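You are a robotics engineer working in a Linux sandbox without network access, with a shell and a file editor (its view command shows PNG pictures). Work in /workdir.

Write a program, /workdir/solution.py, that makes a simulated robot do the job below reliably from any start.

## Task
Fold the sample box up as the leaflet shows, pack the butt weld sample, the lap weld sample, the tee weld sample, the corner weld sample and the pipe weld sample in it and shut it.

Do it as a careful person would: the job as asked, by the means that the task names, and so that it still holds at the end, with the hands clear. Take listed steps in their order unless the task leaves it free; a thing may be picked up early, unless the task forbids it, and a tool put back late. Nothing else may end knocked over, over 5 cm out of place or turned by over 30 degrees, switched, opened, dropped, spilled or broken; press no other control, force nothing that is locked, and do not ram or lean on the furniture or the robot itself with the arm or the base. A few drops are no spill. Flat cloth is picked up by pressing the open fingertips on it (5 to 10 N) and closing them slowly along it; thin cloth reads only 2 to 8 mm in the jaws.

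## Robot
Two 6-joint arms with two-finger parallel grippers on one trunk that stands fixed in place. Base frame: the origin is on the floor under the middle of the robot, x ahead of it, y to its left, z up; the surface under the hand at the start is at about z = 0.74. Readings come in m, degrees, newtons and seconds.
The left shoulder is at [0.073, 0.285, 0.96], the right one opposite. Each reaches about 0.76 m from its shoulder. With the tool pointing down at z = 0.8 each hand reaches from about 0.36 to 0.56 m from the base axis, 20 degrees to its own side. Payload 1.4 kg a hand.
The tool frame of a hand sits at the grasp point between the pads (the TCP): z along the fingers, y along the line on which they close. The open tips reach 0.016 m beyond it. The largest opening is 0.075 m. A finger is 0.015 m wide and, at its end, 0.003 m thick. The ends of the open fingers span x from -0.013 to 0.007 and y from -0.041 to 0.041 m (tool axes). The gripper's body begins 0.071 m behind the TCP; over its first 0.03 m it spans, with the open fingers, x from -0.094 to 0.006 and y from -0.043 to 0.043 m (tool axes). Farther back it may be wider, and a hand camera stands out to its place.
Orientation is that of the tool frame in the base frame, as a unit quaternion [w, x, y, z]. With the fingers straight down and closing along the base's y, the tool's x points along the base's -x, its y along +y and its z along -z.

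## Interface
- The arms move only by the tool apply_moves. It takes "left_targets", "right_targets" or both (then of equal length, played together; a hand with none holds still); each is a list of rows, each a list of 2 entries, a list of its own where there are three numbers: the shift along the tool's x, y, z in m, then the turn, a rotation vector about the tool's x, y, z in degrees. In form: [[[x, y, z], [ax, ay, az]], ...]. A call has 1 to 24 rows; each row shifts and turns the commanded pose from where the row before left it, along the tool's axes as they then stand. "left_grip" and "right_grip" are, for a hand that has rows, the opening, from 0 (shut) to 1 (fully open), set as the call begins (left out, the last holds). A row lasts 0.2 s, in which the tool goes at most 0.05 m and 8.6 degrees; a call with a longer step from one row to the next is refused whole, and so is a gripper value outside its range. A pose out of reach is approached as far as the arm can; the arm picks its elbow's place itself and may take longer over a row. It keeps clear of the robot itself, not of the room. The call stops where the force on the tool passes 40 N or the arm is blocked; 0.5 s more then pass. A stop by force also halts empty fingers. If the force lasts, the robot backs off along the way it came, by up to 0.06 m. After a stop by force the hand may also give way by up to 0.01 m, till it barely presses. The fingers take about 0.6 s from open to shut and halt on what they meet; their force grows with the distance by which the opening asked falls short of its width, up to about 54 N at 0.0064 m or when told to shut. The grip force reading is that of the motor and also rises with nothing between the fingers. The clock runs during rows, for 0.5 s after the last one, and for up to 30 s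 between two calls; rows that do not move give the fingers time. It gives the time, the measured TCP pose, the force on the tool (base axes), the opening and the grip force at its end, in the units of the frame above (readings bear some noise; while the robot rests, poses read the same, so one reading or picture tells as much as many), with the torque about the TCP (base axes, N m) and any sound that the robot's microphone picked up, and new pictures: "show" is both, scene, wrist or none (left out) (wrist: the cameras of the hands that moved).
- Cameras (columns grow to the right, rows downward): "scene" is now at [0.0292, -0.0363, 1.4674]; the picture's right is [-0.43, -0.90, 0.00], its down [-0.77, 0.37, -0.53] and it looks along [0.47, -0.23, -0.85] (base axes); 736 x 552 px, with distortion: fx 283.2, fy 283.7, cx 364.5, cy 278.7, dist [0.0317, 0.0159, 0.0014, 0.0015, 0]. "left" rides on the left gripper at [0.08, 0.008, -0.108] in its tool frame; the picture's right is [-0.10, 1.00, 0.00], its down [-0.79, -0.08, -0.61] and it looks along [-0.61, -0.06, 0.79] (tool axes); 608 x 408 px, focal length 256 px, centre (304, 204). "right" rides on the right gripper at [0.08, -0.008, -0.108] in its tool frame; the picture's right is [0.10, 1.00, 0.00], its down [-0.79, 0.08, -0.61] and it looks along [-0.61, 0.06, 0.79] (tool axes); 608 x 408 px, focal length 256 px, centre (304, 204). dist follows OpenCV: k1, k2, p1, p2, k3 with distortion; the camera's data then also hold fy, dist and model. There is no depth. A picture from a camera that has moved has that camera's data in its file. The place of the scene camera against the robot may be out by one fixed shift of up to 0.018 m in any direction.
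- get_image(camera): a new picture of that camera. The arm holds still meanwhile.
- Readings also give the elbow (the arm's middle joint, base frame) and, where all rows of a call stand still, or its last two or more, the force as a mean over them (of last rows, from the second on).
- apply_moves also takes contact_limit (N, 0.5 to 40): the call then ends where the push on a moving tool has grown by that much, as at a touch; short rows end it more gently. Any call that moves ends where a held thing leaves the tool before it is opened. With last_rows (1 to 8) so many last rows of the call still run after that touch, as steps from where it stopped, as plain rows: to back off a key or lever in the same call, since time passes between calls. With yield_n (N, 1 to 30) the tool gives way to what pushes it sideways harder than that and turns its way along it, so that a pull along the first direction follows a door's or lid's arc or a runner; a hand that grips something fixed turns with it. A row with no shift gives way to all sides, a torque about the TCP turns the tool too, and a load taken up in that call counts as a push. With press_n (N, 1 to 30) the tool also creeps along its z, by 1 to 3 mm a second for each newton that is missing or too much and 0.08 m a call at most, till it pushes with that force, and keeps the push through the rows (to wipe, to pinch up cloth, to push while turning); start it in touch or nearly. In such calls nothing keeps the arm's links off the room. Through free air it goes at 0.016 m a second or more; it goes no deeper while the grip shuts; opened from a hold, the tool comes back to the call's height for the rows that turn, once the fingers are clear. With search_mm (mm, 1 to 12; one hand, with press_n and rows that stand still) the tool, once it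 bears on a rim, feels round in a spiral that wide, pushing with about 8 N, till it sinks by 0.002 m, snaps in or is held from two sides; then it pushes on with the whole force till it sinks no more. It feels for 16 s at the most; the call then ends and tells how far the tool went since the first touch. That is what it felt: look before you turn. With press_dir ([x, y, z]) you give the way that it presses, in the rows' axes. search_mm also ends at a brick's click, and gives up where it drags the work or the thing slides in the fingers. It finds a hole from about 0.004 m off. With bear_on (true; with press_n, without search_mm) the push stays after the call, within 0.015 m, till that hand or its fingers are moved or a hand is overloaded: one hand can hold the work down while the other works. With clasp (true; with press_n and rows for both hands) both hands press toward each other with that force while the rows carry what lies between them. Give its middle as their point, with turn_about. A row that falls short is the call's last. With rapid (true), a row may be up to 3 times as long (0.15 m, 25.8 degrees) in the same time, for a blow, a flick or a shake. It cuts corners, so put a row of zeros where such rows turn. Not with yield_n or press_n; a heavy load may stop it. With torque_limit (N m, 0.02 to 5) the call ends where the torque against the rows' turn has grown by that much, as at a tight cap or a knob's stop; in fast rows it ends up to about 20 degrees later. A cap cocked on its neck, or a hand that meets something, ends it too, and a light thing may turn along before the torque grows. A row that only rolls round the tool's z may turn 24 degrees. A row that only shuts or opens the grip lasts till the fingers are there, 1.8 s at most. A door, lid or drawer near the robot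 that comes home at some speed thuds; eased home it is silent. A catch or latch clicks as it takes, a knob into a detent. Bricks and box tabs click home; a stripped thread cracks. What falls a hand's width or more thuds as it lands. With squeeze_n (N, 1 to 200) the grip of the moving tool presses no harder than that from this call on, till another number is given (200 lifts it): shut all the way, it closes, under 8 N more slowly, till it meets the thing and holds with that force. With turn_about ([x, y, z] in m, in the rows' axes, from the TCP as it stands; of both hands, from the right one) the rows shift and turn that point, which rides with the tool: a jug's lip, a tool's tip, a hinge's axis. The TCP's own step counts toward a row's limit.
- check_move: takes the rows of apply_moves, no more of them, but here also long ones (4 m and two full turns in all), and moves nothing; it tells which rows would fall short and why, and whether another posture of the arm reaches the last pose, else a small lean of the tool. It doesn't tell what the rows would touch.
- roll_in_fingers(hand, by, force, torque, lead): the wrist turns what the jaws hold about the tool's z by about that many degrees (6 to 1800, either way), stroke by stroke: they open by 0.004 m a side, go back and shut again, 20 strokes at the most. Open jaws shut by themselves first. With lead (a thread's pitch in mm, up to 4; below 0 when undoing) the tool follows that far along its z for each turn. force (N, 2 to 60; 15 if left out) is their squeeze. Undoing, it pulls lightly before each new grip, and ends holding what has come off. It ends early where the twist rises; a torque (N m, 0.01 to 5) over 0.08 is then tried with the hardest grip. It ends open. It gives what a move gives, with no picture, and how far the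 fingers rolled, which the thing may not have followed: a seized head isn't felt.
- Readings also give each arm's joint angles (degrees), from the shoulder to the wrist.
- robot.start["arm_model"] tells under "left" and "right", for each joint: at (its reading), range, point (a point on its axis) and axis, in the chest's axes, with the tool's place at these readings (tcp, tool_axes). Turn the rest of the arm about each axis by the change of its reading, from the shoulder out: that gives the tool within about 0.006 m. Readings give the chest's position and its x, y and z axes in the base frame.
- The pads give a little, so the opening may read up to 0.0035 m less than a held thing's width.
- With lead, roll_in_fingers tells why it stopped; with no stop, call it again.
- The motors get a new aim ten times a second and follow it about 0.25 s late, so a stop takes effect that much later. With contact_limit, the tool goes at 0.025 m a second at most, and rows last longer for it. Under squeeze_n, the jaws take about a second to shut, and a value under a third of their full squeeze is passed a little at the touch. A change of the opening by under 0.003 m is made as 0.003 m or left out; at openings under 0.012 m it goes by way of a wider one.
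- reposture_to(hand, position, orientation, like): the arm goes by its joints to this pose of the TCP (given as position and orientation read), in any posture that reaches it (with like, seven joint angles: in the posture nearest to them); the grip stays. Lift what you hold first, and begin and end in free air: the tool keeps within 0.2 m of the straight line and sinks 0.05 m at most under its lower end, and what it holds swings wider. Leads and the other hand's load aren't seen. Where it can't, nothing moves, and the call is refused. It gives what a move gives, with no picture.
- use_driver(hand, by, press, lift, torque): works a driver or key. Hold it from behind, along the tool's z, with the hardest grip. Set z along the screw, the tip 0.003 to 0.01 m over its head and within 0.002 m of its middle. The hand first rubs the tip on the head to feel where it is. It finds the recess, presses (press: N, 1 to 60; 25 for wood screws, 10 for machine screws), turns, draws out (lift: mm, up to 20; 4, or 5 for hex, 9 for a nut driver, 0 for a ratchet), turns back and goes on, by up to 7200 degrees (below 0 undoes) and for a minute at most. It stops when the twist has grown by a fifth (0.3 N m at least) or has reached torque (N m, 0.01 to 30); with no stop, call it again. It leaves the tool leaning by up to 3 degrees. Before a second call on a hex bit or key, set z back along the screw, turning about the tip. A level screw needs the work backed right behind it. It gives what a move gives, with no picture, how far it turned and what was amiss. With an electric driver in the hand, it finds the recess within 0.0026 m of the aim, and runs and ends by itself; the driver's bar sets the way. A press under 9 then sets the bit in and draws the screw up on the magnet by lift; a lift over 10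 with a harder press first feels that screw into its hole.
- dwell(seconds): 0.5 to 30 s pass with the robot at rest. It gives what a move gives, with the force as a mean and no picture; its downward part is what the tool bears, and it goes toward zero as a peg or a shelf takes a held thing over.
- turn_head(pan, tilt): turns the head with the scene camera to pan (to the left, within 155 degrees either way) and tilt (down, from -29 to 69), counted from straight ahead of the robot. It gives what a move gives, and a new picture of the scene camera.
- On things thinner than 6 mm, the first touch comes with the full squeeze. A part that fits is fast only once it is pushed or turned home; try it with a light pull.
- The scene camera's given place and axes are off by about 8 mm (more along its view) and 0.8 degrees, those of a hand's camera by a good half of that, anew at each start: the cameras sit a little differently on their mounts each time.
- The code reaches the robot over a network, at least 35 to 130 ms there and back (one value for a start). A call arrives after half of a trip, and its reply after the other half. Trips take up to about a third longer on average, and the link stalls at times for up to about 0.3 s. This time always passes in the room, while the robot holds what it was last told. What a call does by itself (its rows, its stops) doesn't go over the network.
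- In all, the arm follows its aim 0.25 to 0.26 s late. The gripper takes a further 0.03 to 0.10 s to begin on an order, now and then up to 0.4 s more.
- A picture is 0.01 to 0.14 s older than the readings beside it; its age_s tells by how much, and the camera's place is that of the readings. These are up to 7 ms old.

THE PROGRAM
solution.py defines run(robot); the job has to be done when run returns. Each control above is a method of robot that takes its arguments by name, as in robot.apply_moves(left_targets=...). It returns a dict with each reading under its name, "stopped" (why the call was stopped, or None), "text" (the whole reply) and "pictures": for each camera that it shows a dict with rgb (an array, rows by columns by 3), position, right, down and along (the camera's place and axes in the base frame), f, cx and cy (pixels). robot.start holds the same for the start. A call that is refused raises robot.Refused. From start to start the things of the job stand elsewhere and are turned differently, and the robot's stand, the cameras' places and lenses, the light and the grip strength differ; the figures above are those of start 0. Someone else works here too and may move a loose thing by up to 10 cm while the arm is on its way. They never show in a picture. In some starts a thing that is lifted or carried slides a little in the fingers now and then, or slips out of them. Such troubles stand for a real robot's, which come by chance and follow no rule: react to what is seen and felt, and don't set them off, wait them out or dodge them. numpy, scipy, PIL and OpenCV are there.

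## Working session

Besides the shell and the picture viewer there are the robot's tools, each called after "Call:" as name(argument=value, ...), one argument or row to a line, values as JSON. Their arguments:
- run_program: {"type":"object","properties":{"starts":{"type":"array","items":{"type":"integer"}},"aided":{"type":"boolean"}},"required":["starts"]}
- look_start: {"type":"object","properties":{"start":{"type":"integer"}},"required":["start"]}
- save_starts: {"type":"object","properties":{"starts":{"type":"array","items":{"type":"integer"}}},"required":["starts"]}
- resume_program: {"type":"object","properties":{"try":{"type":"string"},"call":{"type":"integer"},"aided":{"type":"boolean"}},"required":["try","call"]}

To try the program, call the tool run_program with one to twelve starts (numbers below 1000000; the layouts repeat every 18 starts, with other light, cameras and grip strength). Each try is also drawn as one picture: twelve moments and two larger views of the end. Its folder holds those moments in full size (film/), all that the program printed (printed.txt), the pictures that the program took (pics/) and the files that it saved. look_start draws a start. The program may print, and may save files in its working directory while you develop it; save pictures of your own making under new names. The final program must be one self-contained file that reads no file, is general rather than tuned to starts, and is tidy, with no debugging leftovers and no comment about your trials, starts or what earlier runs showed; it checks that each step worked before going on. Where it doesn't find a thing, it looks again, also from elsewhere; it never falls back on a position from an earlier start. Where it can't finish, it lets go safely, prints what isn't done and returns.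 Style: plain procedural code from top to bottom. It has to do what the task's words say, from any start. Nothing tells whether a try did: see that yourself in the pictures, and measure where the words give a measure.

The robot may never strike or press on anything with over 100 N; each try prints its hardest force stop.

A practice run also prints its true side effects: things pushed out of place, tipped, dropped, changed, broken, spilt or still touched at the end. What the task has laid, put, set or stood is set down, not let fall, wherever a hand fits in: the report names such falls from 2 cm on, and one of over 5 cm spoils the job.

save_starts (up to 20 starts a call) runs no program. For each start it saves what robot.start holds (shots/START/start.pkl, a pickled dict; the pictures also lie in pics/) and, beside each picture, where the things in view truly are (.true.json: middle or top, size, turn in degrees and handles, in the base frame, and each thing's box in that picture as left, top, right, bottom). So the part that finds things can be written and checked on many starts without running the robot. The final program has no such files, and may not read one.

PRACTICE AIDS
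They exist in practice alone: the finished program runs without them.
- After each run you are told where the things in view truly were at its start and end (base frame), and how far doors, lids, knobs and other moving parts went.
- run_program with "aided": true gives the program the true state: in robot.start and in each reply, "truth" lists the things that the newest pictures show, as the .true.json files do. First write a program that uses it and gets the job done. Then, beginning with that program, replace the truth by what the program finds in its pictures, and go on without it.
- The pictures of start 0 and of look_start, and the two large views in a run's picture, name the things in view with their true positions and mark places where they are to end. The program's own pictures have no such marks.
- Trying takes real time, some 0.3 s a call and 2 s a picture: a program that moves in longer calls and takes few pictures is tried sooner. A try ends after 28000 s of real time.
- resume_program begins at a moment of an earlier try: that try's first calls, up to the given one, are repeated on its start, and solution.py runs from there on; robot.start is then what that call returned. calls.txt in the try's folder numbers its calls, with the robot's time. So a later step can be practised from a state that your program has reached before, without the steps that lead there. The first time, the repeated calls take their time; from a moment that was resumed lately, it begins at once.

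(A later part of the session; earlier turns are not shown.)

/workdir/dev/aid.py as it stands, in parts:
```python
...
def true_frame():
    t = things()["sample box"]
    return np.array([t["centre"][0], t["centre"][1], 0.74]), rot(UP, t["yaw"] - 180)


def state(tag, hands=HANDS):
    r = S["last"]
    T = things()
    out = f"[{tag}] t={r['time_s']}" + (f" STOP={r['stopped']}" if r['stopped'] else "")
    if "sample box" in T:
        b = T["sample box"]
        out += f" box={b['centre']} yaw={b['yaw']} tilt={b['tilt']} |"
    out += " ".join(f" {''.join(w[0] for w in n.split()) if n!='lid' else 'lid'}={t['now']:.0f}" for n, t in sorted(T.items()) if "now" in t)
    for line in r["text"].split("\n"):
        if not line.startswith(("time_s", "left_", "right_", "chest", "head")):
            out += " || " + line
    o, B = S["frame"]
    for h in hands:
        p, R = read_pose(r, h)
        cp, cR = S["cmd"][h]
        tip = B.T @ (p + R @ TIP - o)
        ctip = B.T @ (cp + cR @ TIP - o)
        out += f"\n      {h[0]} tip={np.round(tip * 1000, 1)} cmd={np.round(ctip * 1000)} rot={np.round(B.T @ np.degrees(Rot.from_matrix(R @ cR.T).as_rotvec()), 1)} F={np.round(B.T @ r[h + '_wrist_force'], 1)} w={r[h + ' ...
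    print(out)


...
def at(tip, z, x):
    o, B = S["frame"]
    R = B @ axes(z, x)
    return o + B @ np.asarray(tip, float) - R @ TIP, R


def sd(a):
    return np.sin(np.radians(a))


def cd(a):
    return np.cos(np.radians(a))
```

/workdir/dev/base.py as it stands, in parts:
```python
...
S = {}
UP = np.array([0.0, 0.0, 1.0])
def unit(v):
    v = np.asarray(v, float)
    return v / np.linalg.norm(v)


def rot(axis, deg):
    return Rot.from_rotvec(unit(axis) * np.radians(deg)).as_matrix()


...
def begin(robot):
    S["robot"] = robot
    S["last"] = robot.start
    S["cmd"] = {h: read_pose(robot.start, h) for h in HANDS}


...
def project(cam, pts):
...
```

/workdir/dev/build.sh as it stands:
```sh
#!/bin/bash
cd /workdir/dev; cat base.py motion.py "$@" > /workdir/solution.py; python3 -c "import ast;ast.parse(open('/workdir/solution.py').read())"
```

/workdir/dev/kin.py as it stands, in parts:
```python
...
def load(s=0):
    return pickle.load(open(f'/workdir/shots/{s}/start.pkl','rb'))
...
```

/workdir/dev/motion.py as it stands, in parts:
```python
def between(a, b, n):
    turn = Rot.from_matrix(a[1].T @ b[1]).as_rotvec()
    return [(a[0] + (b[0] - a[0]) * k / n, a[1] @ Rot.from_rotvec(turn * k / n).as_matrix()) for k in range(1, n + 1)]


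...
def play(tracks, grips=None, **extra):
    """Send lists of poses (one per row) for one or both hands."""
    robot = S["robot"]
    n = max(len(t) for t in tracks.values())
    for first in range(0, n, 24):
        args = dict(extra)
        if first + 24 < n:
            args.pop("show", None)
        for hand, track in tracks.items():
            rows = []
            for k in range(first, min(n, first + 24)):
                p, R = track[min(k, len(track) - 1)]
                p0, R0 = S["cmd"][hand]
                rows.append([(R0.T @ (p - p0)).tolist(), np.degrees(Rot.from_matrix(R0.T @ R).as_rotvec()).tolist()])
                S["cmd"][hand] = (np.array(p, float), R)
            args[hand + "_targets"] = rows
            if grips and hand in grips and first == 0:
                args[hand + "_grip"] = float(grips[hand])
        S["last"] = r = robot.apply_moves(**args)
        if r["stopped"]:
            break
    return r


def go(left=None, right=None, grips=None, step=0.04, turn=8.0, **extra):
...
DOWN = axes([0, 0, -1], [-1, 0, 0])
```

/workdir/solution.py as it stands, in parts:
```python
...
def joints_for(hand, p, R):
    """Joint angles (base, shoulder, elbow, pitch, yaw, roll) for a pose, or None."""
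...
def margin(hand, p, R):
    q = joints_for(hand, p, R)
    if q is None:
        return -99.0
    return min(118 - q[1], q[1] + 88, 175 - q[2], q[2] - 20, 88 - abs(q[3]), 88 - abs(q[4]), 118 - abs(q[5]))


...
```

View /workdir/runs/004_start5/film.png

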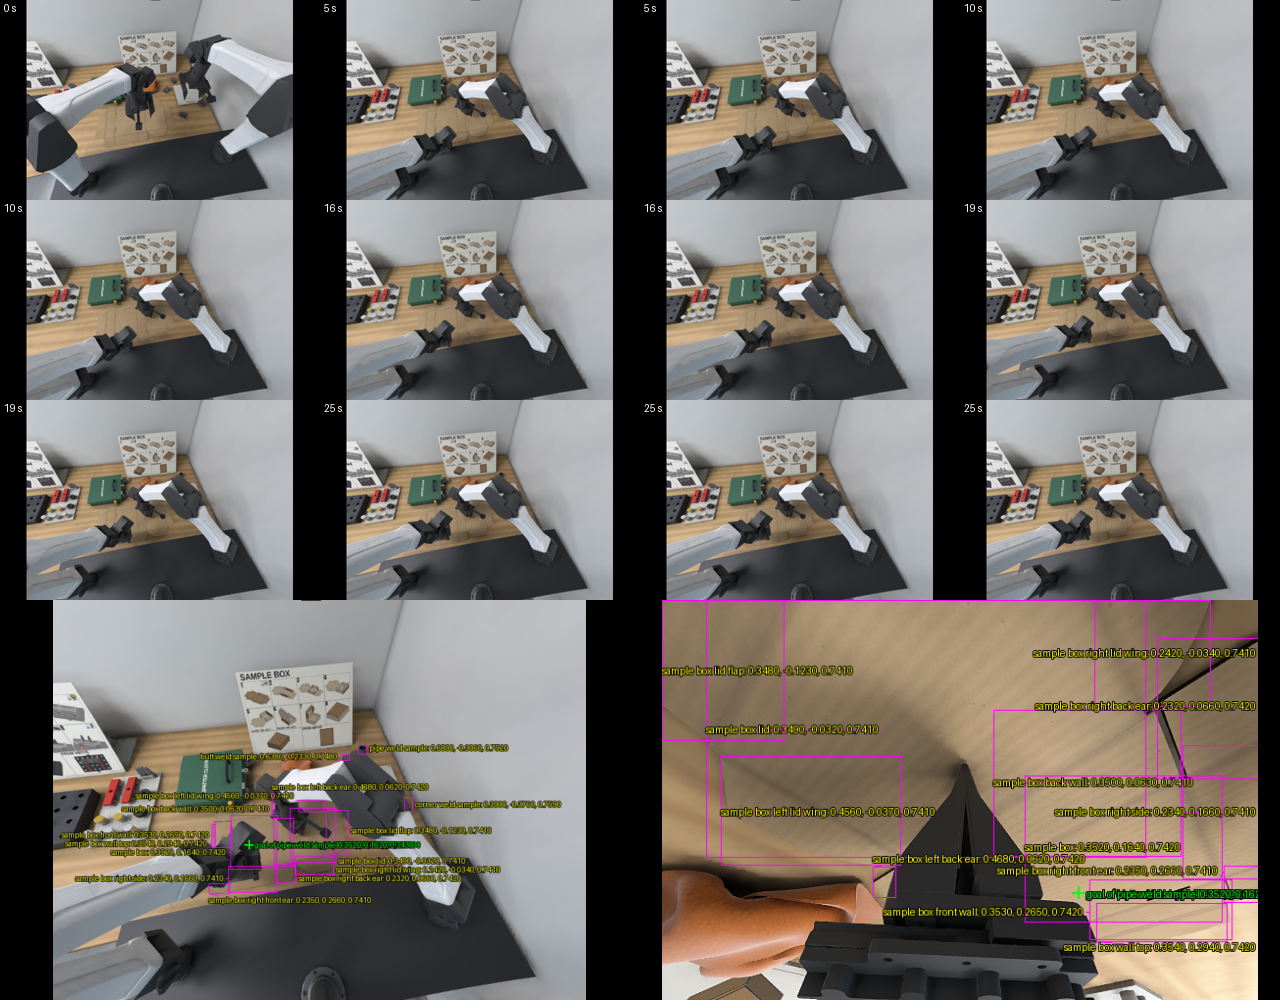

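```bash
cd /workdir/dev; cat > top.py <<'EOF'
from base import *
def topview(cam,x0=0.1,x1=0.9,y0=-0.7,y1=0.6,res=0.002,z=0.74,grid=True):
    xs=np.arange(x1,x0,-res); ys=np.arange(y1,y0,-res)
    X,Y=np.meshgrid(xs,ys,indexing='ij')
    uv=project(cam,np.c_[X.ravel(),Y.ravel(),np.full(X.size,z)]).reshape(*X.shape,2).astype(np.float32)
    im=cv2.remap(np.ascontiguousarray(cam['rgb'][:,:,::-1]),uv[...,0],uv[...,1],cv2.INTER_CUBIC)
    if grid:
        for x in np.arange(np.ceil(x0*10)/10,x1,0.1):
            for y in np.arange(np.ceil(y0*10)/10,y1,0.1):
                cv2.circle(im,(int(round((y1-y)/res)),int(round((x1-x)/res))),2,(0,0,255) if abs(y)<1e-6 or abs(x-0.5)<1e-6 else (255,0,0),-1)
    return im
if __name__=='__main__':
    import kin
    ims=[topview(kin.load(s)['pictures']['scene'],res=0.0025) for s in range(18)]
    cv2.imwrite('/workdir/v/a.png',np.vstack([np.hstack(ims[3*k:3*k+3]) for k in range(6)]))
EOF
python3 top.py
```

```text
(no output)
```

View /workdir/v/a.png

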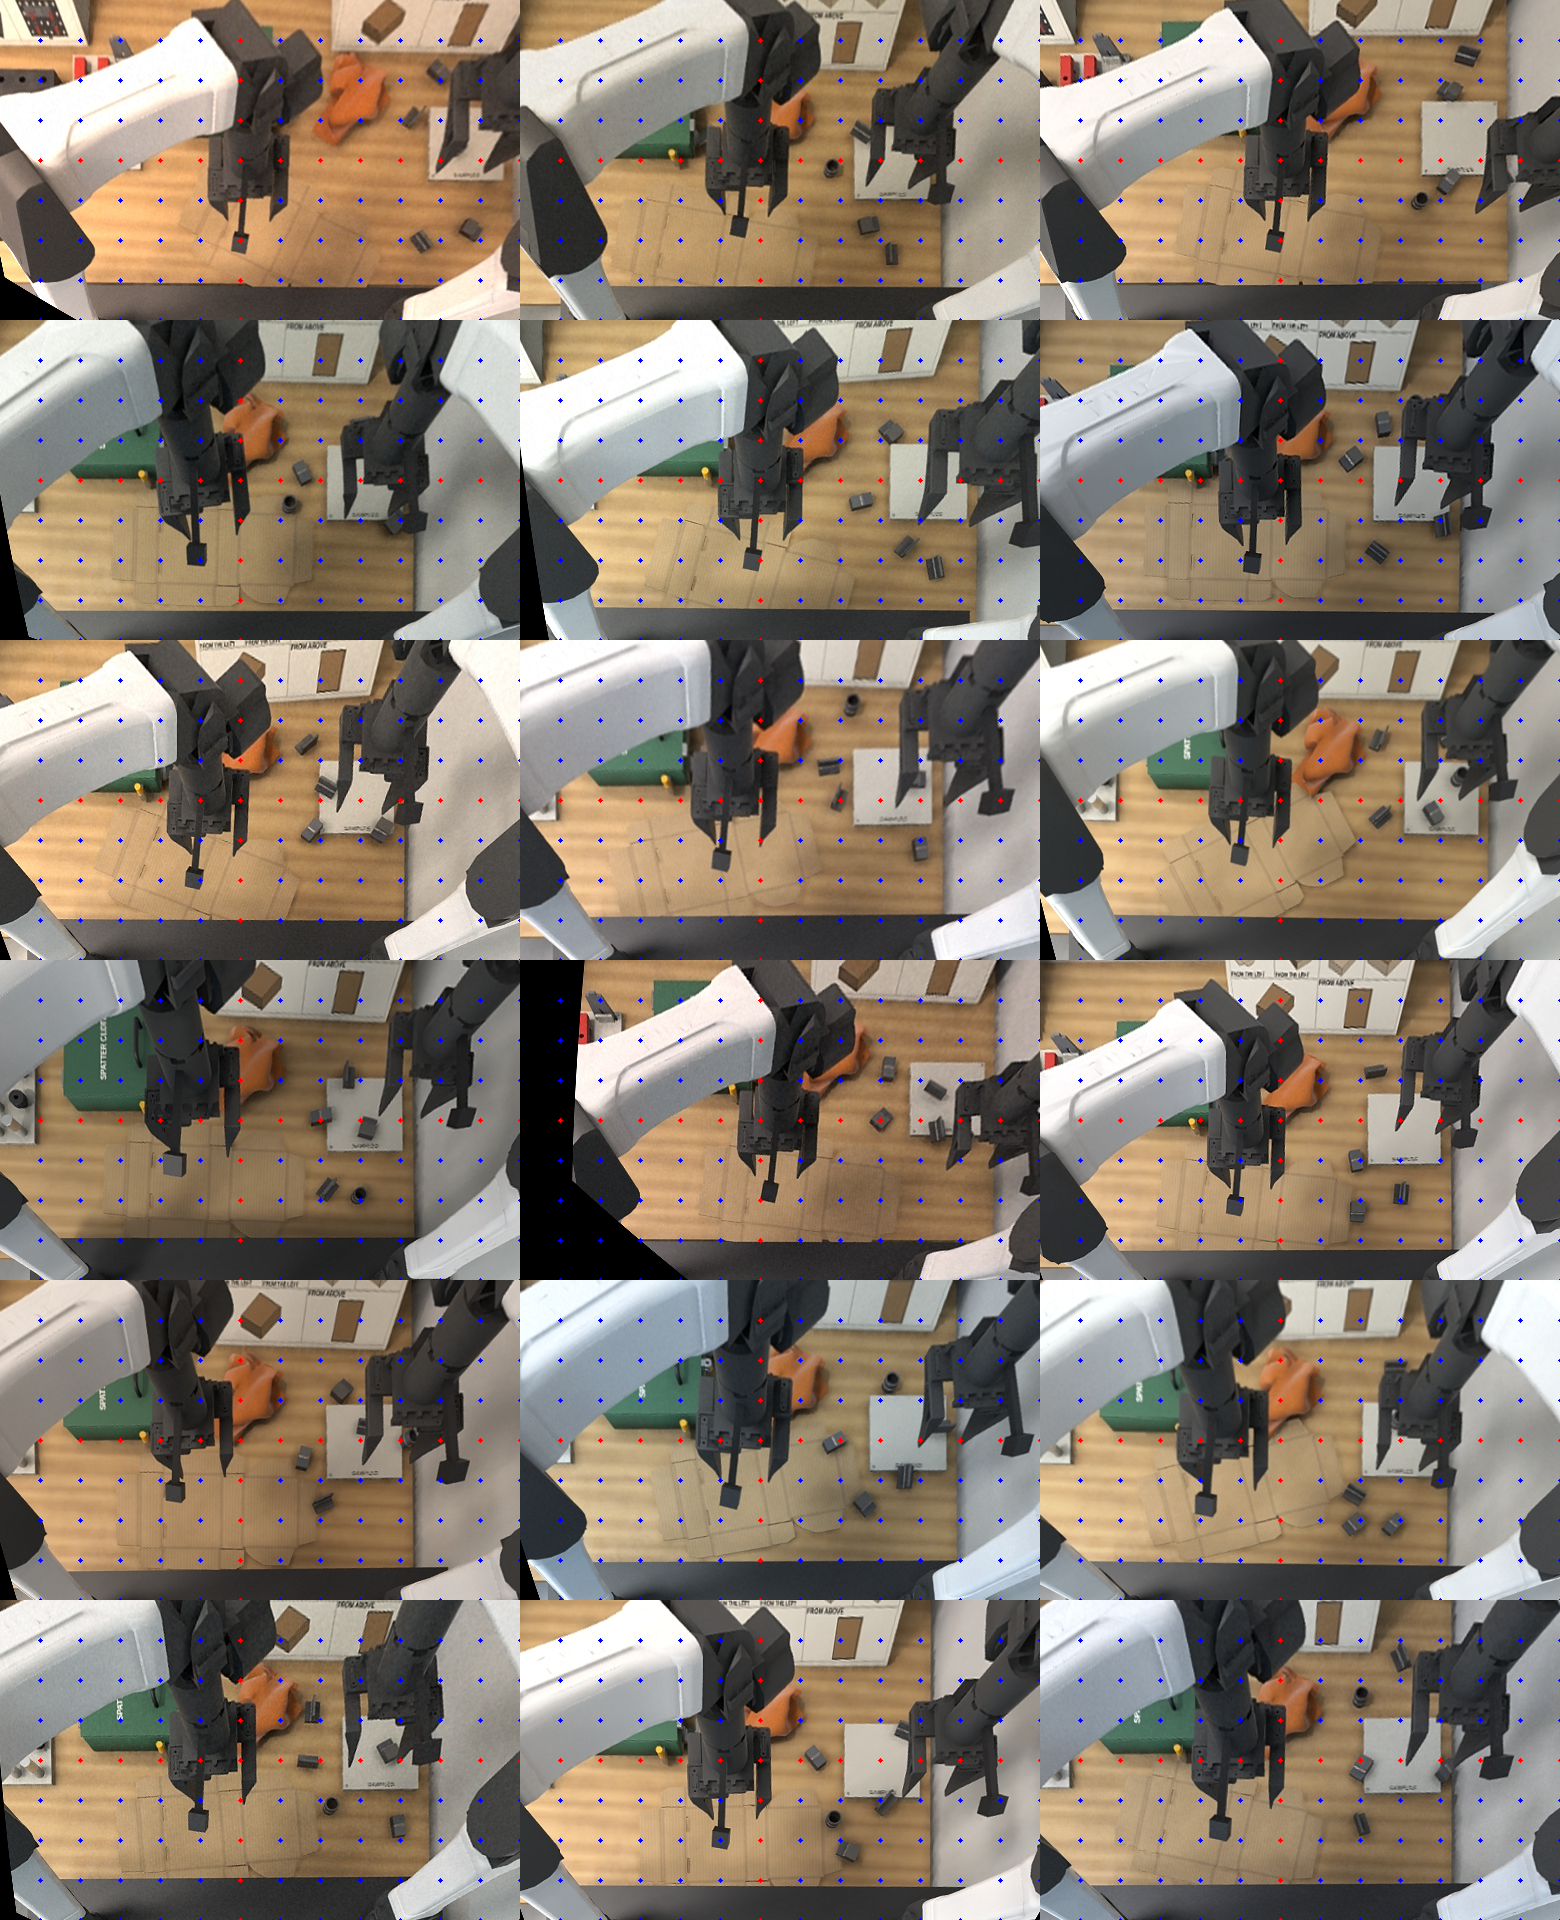

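```bash
cd /workdir/dev; sed -i 's/if not line.startswith(("time_s", "left_", "right_", "chest", "head")):/if not line.startswith(("time_s", "left_", "right_", "chest", "head", "left joints allow", "right joints allow")):/' aid.py
cat > e3.py <<'EOF'


def run(robot):
    begin(robot)
    S['frame']=true_frame()
    D=[0,0,-1]
    Z=[-sd(20),0,-cd(20)]
    go(left=at([0.1,0.05,0.16],D,[0,1,0]), right=at([-0.02,-0.17,0.1],D,[-1,-1,0]),grips={'left':0,'right':0}); state('a')
    go(right=at([-0.02,-0.17,0.02],D,[-1,-1,0]),left=at([0.17,0.02,0.04],Z,[0,1,0]),show='both'); state('b')
    go(right=at([-0.02,-0.17,-0.035],D,[-1,-1,0]),step=0.01); state('r',['right'])
    for z in (0.01,0.0,-0.01,-0.015):
        go(left=at([0.17,0.02,z],Z,[0,1,0]),step=0.005); state('l',['left'])
    for u in (0.15,0.14,0.13,0.12):
        go(left=at([u,0.02,-0.01],Z,[0,1,0]),step=0.005); state('l',['left'])
    go(left=S['cmd']['left'],show='both')
    for z in (0.0,0.01,0.02,0.03):
        go(left=at([0.12,0.02,z],Z,[0,1,0]),step=0.005); state('l',['left'])
    go(left=S['cmd']['left'],show='both')
EOF
./build.sh aid.py e3.py
```

```text
(no output)
```

Call:
run_program(
  starts=[10],
  aided=true,
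)

```text
start 10: the program ran to its end; ended at 23 s after 17 calls; force stops 0; side effects: none; picture: runs/005_start10/film.png
truly, at the start (base frame, m): sample box middle [0.32, -0.027, 0.741], turned 173.0 degrees; butt weld sample middle [0.618, -0.307, 0.748], turned -95.0 degrees; sample box inside top [0.32, -0.029, 0.743], turned 173.0 degrees; lap weld sample middle [0.495, -0.292, 0.748], turned 45.0 degrees; tee weld sample middle [0.462, -0.428, 0.762], turned 9.0 degrees; corner weld sample middle [0.564, -0.423, 0.762], turned 59.0 degrees; pipe weld sample middle [0.44, -0.493, 0.757], turned 63.0 degrees; sample box right side middle [0.203, -0.013, 0.741], turned to -0.0 degrees (shut 90.0, open 0.0); sample box lid flap middle [0.286, -0.313, 0.741], turned to 0.0 degrees (shut 90.0, open 0.0); sample box back wall middle [0.308, -0.128, 0.741], turned to -0.0 degrees (shut 90.0, open 0.0); sample box right back ear middle [0.191, -0.113, 0.741], turned to 0.0 degrees (shut 90.0, open 0.0); sample box front wall middle [0.332, 0.073, 0.741], turned to -0.0 degrees (shut 90.0, open 0.0); sample box right front ear middle [0.215, 0.086, 0.741], turned to -0.0 degrees (shut 90.0, open 0.0); sample box wall top middle [0.336, 0.102, 0.741], turned to -0.0 degrees (shut 90.0, open 0.0); sample box lid middle [0.297, -0.222, 0.741], turned to -0.0 degrees (shut 90.0, open 0.0); sample box left side middle [0.438, -0.042, 0.741], turned to -0.0 degrees (shut 90.0, open 0.0)
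truly, at the end (base frame, m): sample box middle [0.32, -0.027, 0.741], turned 173.0 degrees; butt weld sample middle [0.618, -0.307, 0.748], turned -95.0 degrees; sample box inside top [0.32, -0.029, 0.743], turned 173.0 degrees; lap weld sample middle [0.495, -0.292, 0.748], turned 45.0 degrees; corner weld sample middle [0.564, -0.423, 0.762], turned 59.0 degrees; sample box lid middle [0.297, -0.222, 0.741], turned to -0.0 degrees (shut 90.0, open 0.0); sample box back wall middle [0.308, -0.128, 0.741], turned to -0.0 degrees (shut 90.0, open 0.0); sample box right lid wing middle [0.19, -0.213, 0.741], turned to 0.0 degrees (shut 90.0, open 0.0); sample box right back ear middle [0.191, -0.113, 0.741], turned to 0.0 degrees (shut 90.0, open 0.0); sample box lid flap middle [0.286, -0.313, 0.741], turned to 0.0 degrees (shut 90.0, open 0.0); sample box left lid wing middle [0.403, -0.238, 0.741], turned to 0.0 degrees (shut 90.0, open 0.0); sample box left front ear middle [0.449, 0.058, 0.741], turned to -0.0 degrees (shut 90.0, open 0.0); sample box front wall middle [0.332, 0.073, 0.741], turned to -0.0 degrees (shut 90.0, open 0.0); sample box left side middle [0.438, -0.042, 0.741], turned to -0.0 degrees (shut 90.0, open 0.0); sample box left back ear middle [0.426, -0.141, 0.741], turned to 0.0 degrees (shut 90.0, open 0.0); sample box wall top middle [0.336, 0.102, 0.741], turned to -0.0 degrees (shut 90.0, open 0.0)
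truly, parts that move: sample box right side turns from 90 (shut) to 0 (open) degrees: -0 at the start, -0 to -0 on the way, -0 at the end; sample box lid flap turns from 90 (shut) to 0 (open) degrees: 0 at the start, 0 to 0 on the way, 0 at the end; sample box back wall turns from 90 (shut) to 0 (open) degrees: -0 at the start, -0 to -0 on the way, -0 at the end; sample box right back ear turns from 90 (shut) to 0 (open) degrees: 0 at the start, 0 to 0 on the way, 0 at the end; sample box front wall turns from 90 (shut) to 0 (open) degrees: -0 at the start, -0 to -0 on the way, -0 at the end; sample box right front ear turns from 90 (shut) to 0 (open) degrees: -0 at the start, -0 to -0 on the way, -0 at the end; sample box wall top turns from 90 (shut) to 0 (open) degrees: -0 at the start, -0 to -0 on the way, -0 at the end; sample box lid turns from 90 (shut) to 0 (open) degrees: -0 at the start, -0 to -0 on the way, -0 at the end
0 | bw=-0  lbe=0  lfe=-0  llw=0  ls=-0  lid=-0  lf=0  rbe=0  rlw=0
      l tip=[112.8  45.3 136.9] cmd=[170.  20.   0.] rot=[ -1.  -21.2   0.4] F=[-0.4  0.9  0.8] w=0.0 m=-99
[l] t=10.7 box=[0.32, -0.027, 0.741] yaw=173.0 tilt=0 | bw=-0  lbe=0  lfe=-0  llw=0  ls=-0  lid=-0  lf=0  rbe=0  rlw=0
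      l tip=[115.5  46.  125.1] cmd=[170.  20. -10.] rot=[ -0.7 -20.9   0.3] F=[-0.4  0.3  0.5] w=0.0 m=-99
[l] t=11.8 box=[0.32, -0.027, 0.741] yaw=173.0 tilt=0 | bw=-0  lbe=0  lfe=-0  llw=0  ls=-0  lid=-0  lf=0  rbe=0  rlw=0
      l tip=[117.3  46.7 119.5] cmd=[170.  20. -15.] rot=[ -0.7 -20.9   0.3] F=[-1.   0.9  0.2] w=0.0 m=-99
[l] t=13.4 box=[0.32, -0.027, 0.741] yaw=173.0 tilt=0 | bw=-0  fw=-0  lfe=-0  llw=0  ls=-0  lid=-0  lf=0  rbe=0  rlw=0
      l tip=[97.3 54.6 95.1] cmd=[150.  20. -10.] rot=[  0.8 -18.6  -0.2] F=[ 1.6 -1.7  0.2] w=0.0 m=-99
[l] t=14.5 box=[0.32, -0.027, 0.741] yaw=173.0 tilt=0 | bw=-0  fw=-0  lfe=-0  llw=0  ls=-0  lid=-0  lf=0  rbe=0  rlw=0
      l tip=[87.5 55.4 93.2] cmd=[140.  20. -10.] rot=[  0.9 -18.4  -0.2] F=[ 2.3 -1.3 -0.3] w=0.0 m=-99
[l] t=15.7 box=[0.32, -0.027, 0.741] yaw=173.0 tilt=0 | bw=-0  fw=-0  lfe=-0  llw=0  ls=-0  lid=-0  lf=0  rbe=0  rlw=0  wt=-0
      l tip=[79.4 53.6 89.4] cmd=[130.  20. -10.] rot=[  0.8 -18.6  -0.4] F=[ 2.7 -1.7  0.1] w=0.0 m=-99
[l] t=16.7 box=[0.32, -0.027, 0.741] yaw=173.0 tilt=0 | bw=-0  fw=-0  lfe=-0  llw=0  ls=-0  lid=-0  lf=0  rbe=0  rlw=0  wt=-0
      l tip=[69.6 53.8 86.8] cmd=[120.  20. -10.] rot=[  0.8 -18.5  -0.4] F=[ 3.  -0.8 -0.6] w=0.0 m=-99
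[l] t=18.7 box=[0.32, -0.027, 0.741] yaw=173.0 tilt=0 | bw=-0  fw=-0  lbe=0  lfe=-0  llw=0  ls=-0  lid=-0  lf=0  rbe=0  rlw=0  wt=-0
      l tip=[69.6 51.3 94.4] cmd=[120.  20.   0.] rot=[  0.2 -19.4  -0. ] F=[ 1.6 -2.6 -0.7] w=0.0 m=-99
[l] t=19.9 box=[0.32, -0.027, 0.741] yaw=173.0 tilt=0 | bw=-0  fw=-0  lbe=0  lfe=-0  llw=0  ls=-0  lid=-0  lf=0  rbe=0  rlw=0  wt=-0
      l tip=[ 66.3  52.2 103.1] cmd=[120.  20.  10.] rot=[  0.3 -19.3  -0. ] F=[ 1.8 -1.5  0.4] w=0.0 m=-99
[l] t=21.1 box=[0.32, -0.027, 0.741] yaw=173.0 tilt=0 | bw=-0  fw=-0  lbe=0  lfe=-0  llw=0  ls=-0  lid=-0  lf=0  rbe=0  rlw=0  wt=-0
      l tip=[ 61.6  52.7 112.2] cmd=[120.  20.  20.] rot=[  0.3 -19.1  -0.2] F=[ 1.2 -1.1 -0.3] w=0.0 m=-99
[l] t=22.3 box=[0.32, -0.027, 0.741] yaw=173.0 tilt=0 | bw=-0  fw=-0  lbe=0  lfe=-0  llw=0  ls=-0  lid=-0  lf=0  rbe=0  rlw=0  wt=-0
      l tip=[ 56.8  53.  119.5] cmd=[120.  20.  30.] rot=[  0.6 -18.9  -0.2] F=[ 0.9 -0.2  0.1] w=0.0 m=-99
```

```bash
cd /workdir/runs; cat > /workdir/dev/p.sh <<'EOF'
#!/bin/bash
d=$(ls -d /workdir/runs/* | tail -1); head -${1:-200} $d/printed.txt | sed 's/box=.*tilt=0 |//' | cut -c1-260
EOF
chmod +x /workdir/dev/p.sh; /workdir/dev/p.sh 22
```

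```text
[a] t=3.3  bw=-0  lfe=-0  llw=0  ls=-0  lid=-0  lf=0  rbe=0  rlw=0
      l tip=[ 97.8  44.8 164.1] cmd=[100.  50. 160.] rot=[-1.1 -1.   1.5] F=[-3.4  2.4 -0.4] w=0.0 m=-2
      r tip=[ -19.9 -171.   105.4] cmd=[ -20. -170.  100.] rot=[ 0.5 -0.   0.1] F=[-0.1 -0.2  0.1] w=0.0 m=41
[b] t=4.1  bw=-0  lbe=0  lfe=-0  llw=0  ls=-0  lid=-0  lf=0  rbe=0  rlw=0 || left hand out of reach, approached as far as the arm can: row 1 (row 1: joint 4 at its end (1 is at the shoulder); short by 0.036 m and 5.0 degrees)
      l tip=[ 99.5  44.2 164.7] cmd=[170.  20.  40.] rot=[ -1.2 -21.4   0.4] F=[-3.4  1.6 -1.5] w=0.0 m=-99
      r tip=[ -21.4 -171.8   87.1] cmd=[ -20. -170.   20.] rot=[0.3 0.4 0.1] F=[ 1.  -0.1  0.2] w=0.0 m=45
[r] t=6.3  bw=-0  lbe=0  lfe=-0  llw=0  ls=-0  lid=-0  lf=0  rbe=0  rlw=0
      r tip=[ -16.9 -168.4   29.9] cmd=[ -20. -170.  -35.] rot=[ 0.9 -0.5  0.2] F=[-0.7 -0.4  0.4] w=0.0 m=44
[l] t=8.3  bw=-0  lbe=0  lfe=-0  llw=0  ls=-0  lid=-0  lf=0  rbe=0  rlw=0
      l tip=[107.6  45.7 143.4] cmd=[170.  20.  10.] rot=[ -0.7 -20.9   0.3] F=[-1.4  1.1  0.1] w=0.0 m=-99
[l] t=9.5  bw=-0  lbe=0  lfe=-0  llw=0  ls=-0  lid=-0  lf=0  rbe=0  rlw=0
      l tip=[112.8  45.3 136.9] cmd=[170.  20.   0.] rot=[ -1.  -21.2   0.4] F=[-0.4  0.9  0.8] w=0.0 m=-99
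[l] t=10.7  bw=-0  lbe=0  lfe=-0  llw=0  ls=-0  lid=-0  lf=0  rbe=0  rlw=0
      l tip=[115.5  46.  125.1] cmd=[170.  20. -10.] rot=[ -0.7 -20.9   0.3] F=[-0.4  0.3  0.5] w=0.0 m=-99
[l] t=11.8  bw=-0  lbe=0  lfe=-0  llw=0  ls=-0  lid=-0  lf=0  rbe=0  rlw=0
      l tip=[117.3  46.7 119.5] cmd=[170.  20. -15.] rot=[ -0.7 -20.9   0.3] F=[-1.   0.9  0.2] w=0.0 m=-99
[l] t=13.4  bw=-0  fw=-0  lfe=-0  llw=0  ls=-0  lid=-0  lf=0  rbe=0  rlw=0
      l tip=[97.3 54.6 95.1] cmd=[150.  20. -10.] rot=[  0.8 -18.6  -0.2] F=[ 1.6 -1.7  0.2] w=0.0 m=-99
[l] t=14.5  bw=-0  fw=-0  lfe=-0  llw=0  ls=-0  lid=-0  lf=0  rbe=0  rlw=0
      l tip=[87.5 55.4 93.2] cmd=[140.  20. -10.] rot=[  0.9 -18.4  -0.2] F=[ 2.3 -1.3 -0.3] w=0.0 m=-99
[l] t=15.7  bw=-0  fw=-0  lfe=-0  llw=0  ls=-0  lid=-0  lf=0  rbe=0  rlw=0  wt=-0
      l tip=[79.4 53.6 89.4] cmd=[130.  20. -10.] rot=[  0.8 -18.6  -0.4] F=[ 2.7 -1.7  0.1] w=0.0 m=-99
```

```bash
cd /workdir/dev; python3 - <<'EOF'
s=open('motion.py').read()
s=s.replace("""                p0, R0 = S["cmd"][hand]
""","""                p0, R0 = S["cmd"][hand]
                if margin(hand, p, R) < 0:
                    print("!! out of reach", hand, p, joints_for(hand, p, R))
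""")
open('motion.py','w').write(s)
EOF
cat > dry.py <<'EOF'
import sys,pickle,json,importlib.util,numpy as np
spec=importlib.util.spec_from_file_location('sol','/workdir/solution.py'); m=importlib.util.module_from_spec(spec); spec.loader.exec_module(m)
s=int(sys.argv[1])
class R:
    start=pickle.load(open(f'/workdir/shots/{s}/start.pkl','rb'))
    start['truth']=json.load(open(f'/workdir/shots/{s}/pics/000_scene.true.json'))['things']
    def __getattr__(self,n):
        return lambda **k: self.start
m.state=lambda *a,**k: None
m.run(R())
EOF
cat > e3.py <<'EOF'


def run(robot):
    begin(robot)
    S['frame']=true_frame()
    D=[0,0,-1]
    Z=[-sd(10),0,-cd(10)]
    go(left=at([0.1,0.05,0.12],D,[0,1,0]), right=at([-0.02,-0.2,0.1],D,[-1,-1,0]),grips={'left':0,'right':0}); state('a')
    go(right=at([-0.02,-0.2,0.02],D,[-1,-1,0]),left=at([0.165,-0.02,0.04],Z,[0,1,0]),show='both'); state('b')
    go(right=at([-0.02,-0.2,-0.035],D,[-1,-1,0]),step=0.01); state('r',['right'])
    for z in (0.0,-0.01,-0.015):
        go(left=at([0.165,-0.02,z],Z,[0,1,0]),step=0.005); state('l',['left'])
    for u in (0.145,0.13,0.12):
        go(left=at([u,-0.02,-0.01],Z,[0,1,0]),step=0.005); state('l',['left'])
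    go(left=S['cmd']['left'],show='both')
    for z in (0.0,0.01,0.02,0.03):
        go(left=at([0.12,-0.02,z],Z,[0,1,0]),step=0.005); state('l',['left'])
    go(left=S['cmd']['left'],show='both')
EOF
./build.sh aid.py e3.py; python3 dry.py 1
```

```text
(no output)
```

Call:
run_program(
  starts=[1],
  aided=true,
)

```text
start 1: the program ran to its end; ended at 21 s after 15 calls; force stops 0; side effects: lab box lid is still touched; picture: runs/006_start1/film.png
truly, at the start (base frame, m): sample box middle [0.29, 0.193, 0.741], turned 170.0 degrees; butt weld sample middle [0.601, -0.318, 0.754], turned -21.0 degrees; sample box inside top [0.29, 0.191, 0.743], turned 170.0 degrees; lap weld sample middle [0.341, -0.248, 0.748], turned 13.0 degrees; tee weld sample middle [0.567, -0.23, 0.762], turned 55.0 degrees; corner weld sample middle [0.27, -0.306, 0.752], turned 3.0 degrees; pipe weld sample middle [0.478, -0.154, 0.752], turned 86.0 degrees; sample box lid middle [0.256, 0.0, 0.741], turned to -0.0 degrees (shut 90.0, open 0.0); sample box back wall middle [0.273, 0.094, 0.741], turned to -0.0 degrees (shut 90.0, open 0.0); sample box left lid wing middle [0.361, -0.022, 0.741], turned to 0.0 degrees (shut 90.0, open 0.0); sample box left back ear middle [0.389, 0.074, 0.741], turned to 0.0 degrees (shut 90.0, open 0.0); sample box lid flap middle [0.24, -0.09, 0.741], turned to 0.0 degrees (shut 90.0, open 0.0); sample box left side middle [0.407, 0.172, 0.741], turned to -0.0 degrees (shut 90.0, open 0.0); sample box right side middle [0.174, 0.214, 0.741], turned to -0.0 degrees (shut 90.0, open 0.0); locking pin middle [0.488, 0.225, 0.769], turned 0.0 degrees; sample box front wall middle [0.308, 0.292, 0.741], turned to -0.0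 degrees (shut 90.0, open 0.0)
truly, at the end (base frame, m): sample box middle [0.271, 0.196, 0.742], turned 174.0 degrees; sample box inside top [0.271, 0.194, 0.743], turned 174.0 degrees; tee weld sample middle [0.567, -0.23, 0.762], turned 55.0 degrees; sample box lid middle [0.251, 0.001, 0.741], turned to 0.0 degrees (shut 90.0, open 0.0); sample box left side middle [0.388, 0.184, 0.742], turned to -0.0 degrees (shut 90.0, open 0.0); sample box right lid wing middle [0.144, 0.009, 0.742], turned to 0.0 degrees (shut 90.0, open 0.0); sample box left back ear middle [0.378, 0.085, 0.742], turned to 0.0 degrees (shut 90.0, open 0.0); sample box back wall middle [0.261, 0.096, 0.741], turned to -0.0 degrees (shut 90.0, open 0.0); sample box lid flap middle [0.242, -0.09, 0.741], turned to 0.0 degrees (shut 90.0, open 0.0); locking pin middle [0.488, 0.225, 0.769], turned 0.0 degrees; sample box left front ear middle [0.398, 0.284, 0.742], turned to 0.0 degrees (shut 90.0, open 0.0); sample box left lid wing middle [0.357, -0.013, 0.741], turned to 0.0 degrees (shut 90.0, open 0.0); sample box right back ear middle [0.143, 0.109, 0.742], turned to 0.0 degrees (shut 90.0, open 0.0); near case catch middle [0.55, 0.147, 0.77], turned to 50.0 degrees (shut 0.0, open 50.0); sample box front wall middle [0.281, 0.296, 0.742], turned to 0.0 degrees (shut 90.0, open 0.0); sample box wall top middle [0.284, 0.326, 0.742], turned to -0.0 degrees (shut 90.0, open 0.0)
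truly, parts that move: sample box lid turns from 90 (shut) to 0 (open) degrees: -0 at the start, -0 to -0 on the way, 0 at the end; sample box back wall turns from 90 (shut) to 0 (open) degrees: -0 at the start, -0 to -0 on the way, -0 at the end; sample box left lid wing turns from 90 (shut) to 0 (open) degrees: 0 at the start, 0 to 0 on the way, 0 at the end; sample box left back ear turns from 90 (shut) to 0 (open) degrees: 0 at the start, 0 to 0 on the way, 0 at the end; sample box lid flap turns from 90 (shut) to 0 (open) degrees: 0 at the start, 0 to 0 on the way, 0 at the end; sample box left side turns from 90 (shut) to 0 (open) degrees: -0 at the start, -0 to -0 on the way, -0 at the end; sample box right side turns from 90 (shut) to 0 (open) degrees: -0 at the start, -0 to -0 on the way, -0 at the end; sample box front wall turns from 90 (shut) to 0 (open) degrees: -0 at the start, -0 to -0 on the way, 0 at the end
  lf=0  ncc=50  rlw=0 || right hand out of reach, approached as far as the arm can: row 3 (row 3: the arm would meet the robot's body; short by 0.006 m and 0.0 degrees)
      r tip=[ -17.7 -194.6    7. ] cmd=[ -20. -200.  -35.] rot=[1.  0.  0.2] F=[-0.4 -0.3  1. ] w=0.0 m=57
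[l] t=8.3 box=[0.29, 0.193, 0.741] yaw=170.0 tilt=0 | bw=-0  lbe=0  lfe=-0  ls=-0  lid=-0  lf=0  ncc=50  rlw=0
      l tip=[171.6 -16.7  11.2] cmd=[165. -20.   0.] rot=[ 0.  -1.2 -0.1] F=[ 0.6 -0.4  1.4] w=0.0 m=27
[l] t=9.5 box=[0.29, 0.193, 0.741] yaw=170.0 tilt=0 | bw=-0  lbe=0  lfe=-0  ls=-0  lid=-0  lf=0  ncc=50  rlw=0
      l tip=[171.  -16.7   0.7] cmd=[165. -20. -10.] rot=[ 0.3 -1.1 -0.1] F=[0.3 1.  1.5] w=0.0 m=29
[l] t=10.5 box=[0.29, 0.193, 0.741] yaw=170.0 tilt=0 | bw=-0  lbe=0  lfe=-0  ls=-0  lid=-0  lf=0  ncc=50  rlw=0
      l tip=[171.6 -17.   -2.5] cmd=[165. -20. -15.] rot=[ 0.  -1.2 -0.1] F=[0.2 1.2 3.1] w=0.0 m=29
[l] t=12.2 box=[0.29, 0.193, 0.741] yaw=170.0 tilt=0 | bw=-0  lbe=0  lfe=-0  ls=-0  lid=-0  lf=0  ncc=50  rlw=0
      l tip=[170.9 -18.   -1.6] cmd=[145. -20. -10.] rot=[-0.2 -4.6 -0.3] F=[4.8 0.1 4. ] w=0.0 m=33
[l] t=13.4 box=[0.29, 0.193, 0.741] yaw=170.0 tilt=0 | bw=-0  lbe=0  lfe=-0  ls=-0  lid=-0  lf=0  ncc=50  rlw=0
      l tip=[166.  -18.9  -1.5] cmd=[130. -20. -10.] rot=[-0.1 -6.8 -0.5] F=[ 6.3 -0.3  4.1] w=0.0 m=36
[l] t=14.4 box=[0.29, 0.193, 0.741] yaw=170.0 tilt=0 | bw=-0  lbe=0  lfe=-0  ls=-0  lid=-0  lf=0  ncc=50  rlw=0
      l tip=[159.8 -19.8  -1.4] cmd=[120. -20. -10.] rot=[-0.3 -7.7 -0.5] F=[ 6.1 -0.5  6.3] w=0.0 m=37
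[l] t=16.5 box=[0.29, 0.193, 0.741] yaw=170.0 tilt=0 | bw=-0  fw=-0  lbe=0  lfe=-0  llw=0  ls=0  lid=0  lf=0  ncc=50  rbe=0  rlw=0
      l tip=[144.1 -21.   -1.2] cmd=[120. -20.   0.] rot=[-0.4 -4.6 -0.4] F=[ 3.3  0.4 -0.8] w=0.0 m=36
[l] t=17.7 box=[0.272, 0.196, 0.741] yaw=174.0 tilt=0 | bw=-0  fw=0  lbe=0  lfe=0  llw=0  ls=0  lid=0  lf=0  ncc=50  rbe=0  rlw=0
      l tip=[127.5 -16.6   0.7] cmd=[120. -20.  10.] rot=[ 0.4 -1.1 -0.2] F=[ 1.8 -0.9 -1.5] w=0.0 m=34
[l] t=18.9 box=[0.271, 0.196, 0.742] yaw=174.0 tilt=0 | bw=-0  fw=0  lbe=0  lfe=0  llw=0  ls=-0  lid=0  lf=0  ncc=50  rbe=0  rlw=0
      l tip=[119.  -15.1   8.3] cmd=[120. -20.  20.] rot=[ 0.7  0.6 -0.1] F=[ 0.2  0.4 -0.5] w=0.0 m=33
[l] t=20.1 box=[0.271, 0.196, 0.742] yaw=174.0 tilt=0 | bw=-0  fw=0  lbe=0  lfe=0  llw=0  ls=-0  lid=0  lf=0  ncc=50  rbe=0  rlw=0
      l tip=[117.3 -14.7  17.9] cmd=[120. -20.  30.] rot=[ 0.8  0.9 -0. ] F=[ 0.8  1.4 -0.8] w=0.0 m=31
```

```bash
cd /workdir/dev; cat > e4.py <<'EOF'


def run(robot):
    import pickle,re
    begin(robot)
    rng=np.random.default_rng(0)
    out=[]
    def row(a,b):
        return [(a[1].T@(b[0]-a[0])).tolist(),np.degrees(Rot.from_matrix(a[1].T@b[1]).as_rotvec()).tolist()]
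    def rand_R(tilt):
        t=rng.uniform(0,tilt); a=rng.uniform(0,360); b=rng.uniform(0,360)
        return rot([np.cos(np.radians(a)),np.sin(np.radians(a)),0],t)@rot(UP,b)@DOWN
    def probe(h,a,b,kind):
        if min(margin(h,*x) for x in between(S['cmd'][h],a,8)+between(a,b,8))<3: return False
        r=robot.check_move(**{h+'_targets':[row(S['cmd'][h],a),row(a,b)]})
        out.append((kind,h,a,b,r['text'],dict(S['cmd'])))
        return True
    go(left=([0.3,0.45,0.92],DOWN),right=([0.32,-0.1,0.85],DOWN))
    n=0
    while n<250:
        R=rand_R(50); y=rng.uniform(-0.25,0.1); z=rng.uniform(0.75,0.86)
        n+=probe('right',(np.array([0.34,y,z]),R),(np.array([0.12,y,z]),R),'body')
    for Rl in (DOWN,rot(UP,-90)@DOWN,rot(UP,-170)@DOWN,rot([1,0,0],-30)@rot(UP,-60)@DOWN):
        go(right=([0.34,-0.3,0.85],DOWN))
        go(left=([0.33,0.08,0.80],Rl))
        n=0
        while n<90:
            R=rand_R(45); x=rng.uniform(0.25,0.43); z=rng.uniform(0.76,0.86)
            n+=probe('right',(np.array([x,-0.25,z]),R),(np.array([x,0.08,z]),R),'arm')
    pickle.dump(out,open('probe.pkl','wb'))
    for o in out[:3]+out[-3:]: print(o[4])
EOF
./build.sh aid.py e4.py
```

```text
(no output)
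```

Call:
run_program(
  starts=[2],
)

```text
start 2: the program ran to its end; ended at 82 s after 619 calls; force stops 0; side effects: none; picture: runs/007_start2/film.png
truly, at the start (base frame, m): sample box middle [0.318, 0.052, 0.741], turned 169.0 degrees; butt weld sample middle [0.434, -0.423, 0.754], turned 55.0 degrees; sample box inside top [0.318, 0.05, 0.743], turned 169.0 degrees; lap weld sample middle [0.659, -0.429, 0.753], turned 142.0 degrees; tee weld sample middle [0.752, -0.475, 0.752], turned 72.0 degrees; corner weld sample middle [0.44, -0.549, 0.759], turned -133.0 degrees; pipe weld sample middle [0.389, -0.354, 0.752], turned -157.0 degrees; sample box back wall middle [0.3, -0.047, 0.741], turned to -0.0 degrees (shut 90.0, open 0.0); sample box right back ear middle [0.184, -0.024, 0.741], turned to 0.0 degrees (shut 90.0, open 0.0); sample box lid middle [0.282, -0.141, 0.741], turned to -0.0 degrees (shut 90.0, open 0.0); sample box right side middle [0.202, 0.074, 0.741], turned to -0.0 degrees (shut 90.0, open 0.0); sample box right lid wing middle [0.176, -0.124, 0.741], turned to 0.0 degrees (shut 90.0, open 0.0); sample box left back ear middle [0.416, -0.069, 0.741], turned to 0.0 degrees (shut 90.0, open 0.0); sample box left side middle [0.434, 0.03, 0.741], turned to -0.0 degrees (shut 90.0, open 0.0); sample box left lid wing middle [0.386, -0.164, 0.741], turned to 0.0 degrees (shut 90.0, open 0.0); sample box lid flap middle [0.265, -0.23, 0.741], turned to 0.0 degrees (shut 90.0, open 0.0)
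truly, at the end (base frame, m): sample box middle [0.318, 0.052, 0.741], turned 169.0 degrees; butt weld sample middle [0.434, -0.423, 0.754], turned 55.0 degrees; sample box inside top [0.318, 0.05, 0.743], turned 169.0 degrees; corner weld sample middle [0.44, -0.549, 0.759], turned -133.0 degrees; pipe weld sample middle [0.389, -0.354, 0.752], turned -157.0 degrees; sample box front wall middle [0.337, 0.151, 0.741], turned to -0.0 degrees (shut 90.0, open 0.0); sample box wall top middle [0.343, 0.18, 0.741], turned to -0.0 degrees (shut 90.0, open 0.0); sample box left side middle [0.434, 0.03, 0.741], turned to -0.0 degrees (shut 90.0, open 0.0); sample box right side middle [0.202, 0.074, 0.741], turned to -0.0 degrees (shut 90.0, open 0.0); sample box back wall middle [0.3, -0.047, 0.741], turned to -0.0 degrees (shut 90.0, open 0.0); sample box inner wall middle [0.348, 0.209, 0.741], turned to -0.0 degrees (shut 90.0, open 0.0); sample box left front ear middle [0.453, 0.128, 0.741], turned to -0.0 degrees (shut 90.0, open 0.0); sample box lid flap middle [0.265, -0.23, 0.741], turned to 0.0 degrees (shut 90.0, open 0.0); sample box right front ear middle [0.221, 0.172, 0.741], turned to -0.0 degrees (shut 90.0, open 0.0); sample box left back ear middle [0.416, -0.069, 0.741], turned to 0.0 degrees (shut 90.0, open 0.0); sample box left lid wing middle [0.386, -0.164, 0.741], turned to 0.0 degrees (shut 90.0, open 0.0)
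truly, parts that move: sample box back wall turns from 90 (shut) to 0 (open) degrees: -0 at the start, -0 to -0 on the way, -0 at the end; sample box right back ear turns from 90 (shut) to 0 (open) degrees: 0 at the start, 0 to 0 on the way, 0 at the end; sample box lid turns from 90 (shut) to 0 (open) degrees: -0 at the start, -0 to -0 on the way, -0 at the end; sample box right side turns from 90 (shut) to 0 (open) degrees: -0 at the start, -0 to -0 on the way, -0 at the end; sample box right lid wing turns from 90 (shut) to 0 (open) degrees: 0 at the start, 0 to 0 on the way, 0 at the end; sample box left back ear turns from 90 (shut) to 0 (open) degrees: 0 at the start, 0 to 0 on the way, 0 at the end; sample box left side turns from 90 (shut) to 0 (open) degrees: -0 at the start, -0 to -0 on the way, -0 at the end; sample box left lid wing turns from 90 (shut) to 0 (open) degrees: 0 at the start, 0 to 0 on the way, 0 at the end
!! out of reach left [0.33 0.08 0.8 ] [-45.1226  23.9287 119.4986  36.5727  -0.     124.8774]
!! out of reach left [0.33 0.08 0.8 ] [-44.4353  24.7245 117.8115  37.7484  -2.3172 118.4277]
right hand would fall short: row 2 (row 2: the arm would meet the robot's body; short by 0.067 m and 0.0 degrees; no clear posture reaches the last pose from here)
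right hand would fall short: row 2 (row 2: the arm would meet the robot's body; short by 0.095 m and 0.0 degrees; no clear posture reaches the last pose from here)
right hand would fall short: row 2 (row 2: the arm would meet the robot's body; short by 0.06 m and 0.0 degrees; no clear posture reaches the last pose from here)
right hand would fall short: row 2 (row 2: the arm would meet the other arm; short by 0.1 m and 0.0 degrees; no clear posture reaches the last pose from here)
right hand would fall short: row 2 (row 2: the arm would meet the other arm; short by 0.106 m and 0.0 degrees; no clear posture reaches the last pose from here)
every row is in reach
```

```bash
cd /workdir/dev; cat > model.py <<'EOF'
from base import *
def arm_points(hand,p,R):
    q=joints_for(hand,p,R)
    a,sh,el,pi_,yaw,roll=np.radians(q)
    b=np.array([0.06,0.3 if hand=='left' else -0.3,0.96]); e=np.array([np.cos(a),np.sin(a),0])
    s=b+0.02*e; E=s+0.264*(np.sin(sh)*e+np.cos(sh)*UP)
    W=p-0.1663*R[:,2]-0.044*R[:,0]
    pit=pi_+sh+el-np.pi/2
    d=np.cos(pit)*e-np.sin(pit)*UP; n=np.sin(pit)*e+np.cos(pit)*UP
    return s,E,W-0.074*d,W,d,n
EOF
cat > t.py <<'EOF'
from model import *
import pickle,re
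o=pickle.load(open('/workdir/runs/007_start2/probe.pkl','rb'))
rows=[]
for kind,h,a,b,text,cmd in o:
    if kind!='body': continue
    m=re.search(r'row (\d): (.*?); short by ([\d.]+) m',text)
    if not m or m.group(1)!='2' or 'body' not in m.group(2): print(text[:100]); continue
    p=b[0]+unit(a[0]-b[0])*float(m.group(3)); R=b[1]
    s,E,P,W,d,n=arm_points(h,p,R)
    def mn(pts): 
        q=p+np.array(pts)@R.T; k=q[:,0].argmin(); return q[k,[0,2]]
    rows.append(np.r_[p[[0,2]],mn([[0.08,-0.008,-0.108]]),mn([[x,y,-0.065] for x in(-0.092,0.005) for y in (-.063,.063)]),W[[0,2]],P[[0,2]],(W+0.06*n)[[0,2]]])
rows=np.array(rows)
names=['tcp','cam','fbase','W','P','Wmotor']
print(len(rows))
im=np.full((600,1800,3),255,np.uint8)
for k in range(6):
    cv2.putText(im,names[k],(300*k+10,20),0,0.6,(0,0,0))
    for x in np.arange(0.1,0.36,0.05): cv2.line(im,(int(300*k+(x-0.08)*1000),30),(int(300*k+(x-0.08)*1000),600),(200,200,200) if abs(x-.15)>.01 else (0,0,255))
    for z in np.arange(0.75,1.15,0.05): cv2.line(im,(300*k,int(600-(z-0.7)*1000)),(300*k+280,int(600-(z-0.7)*1000)),(200,200,200) if abs(z-.9)>.01 else (0,0,255))
    for x,z in rows[:,2*k:2*k+2]: cv2.circle(im,(int(300*k+(x-0.08)*1000),int(600-(z-0.7)*1000)),2,(0,0,0),-1)
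cv2.imwrite('/workdir/v/a.png',im[100:])
EOF
python3 t.py | sort | uniq -c | sort -rn | head -8
```

```text
      1 250
```

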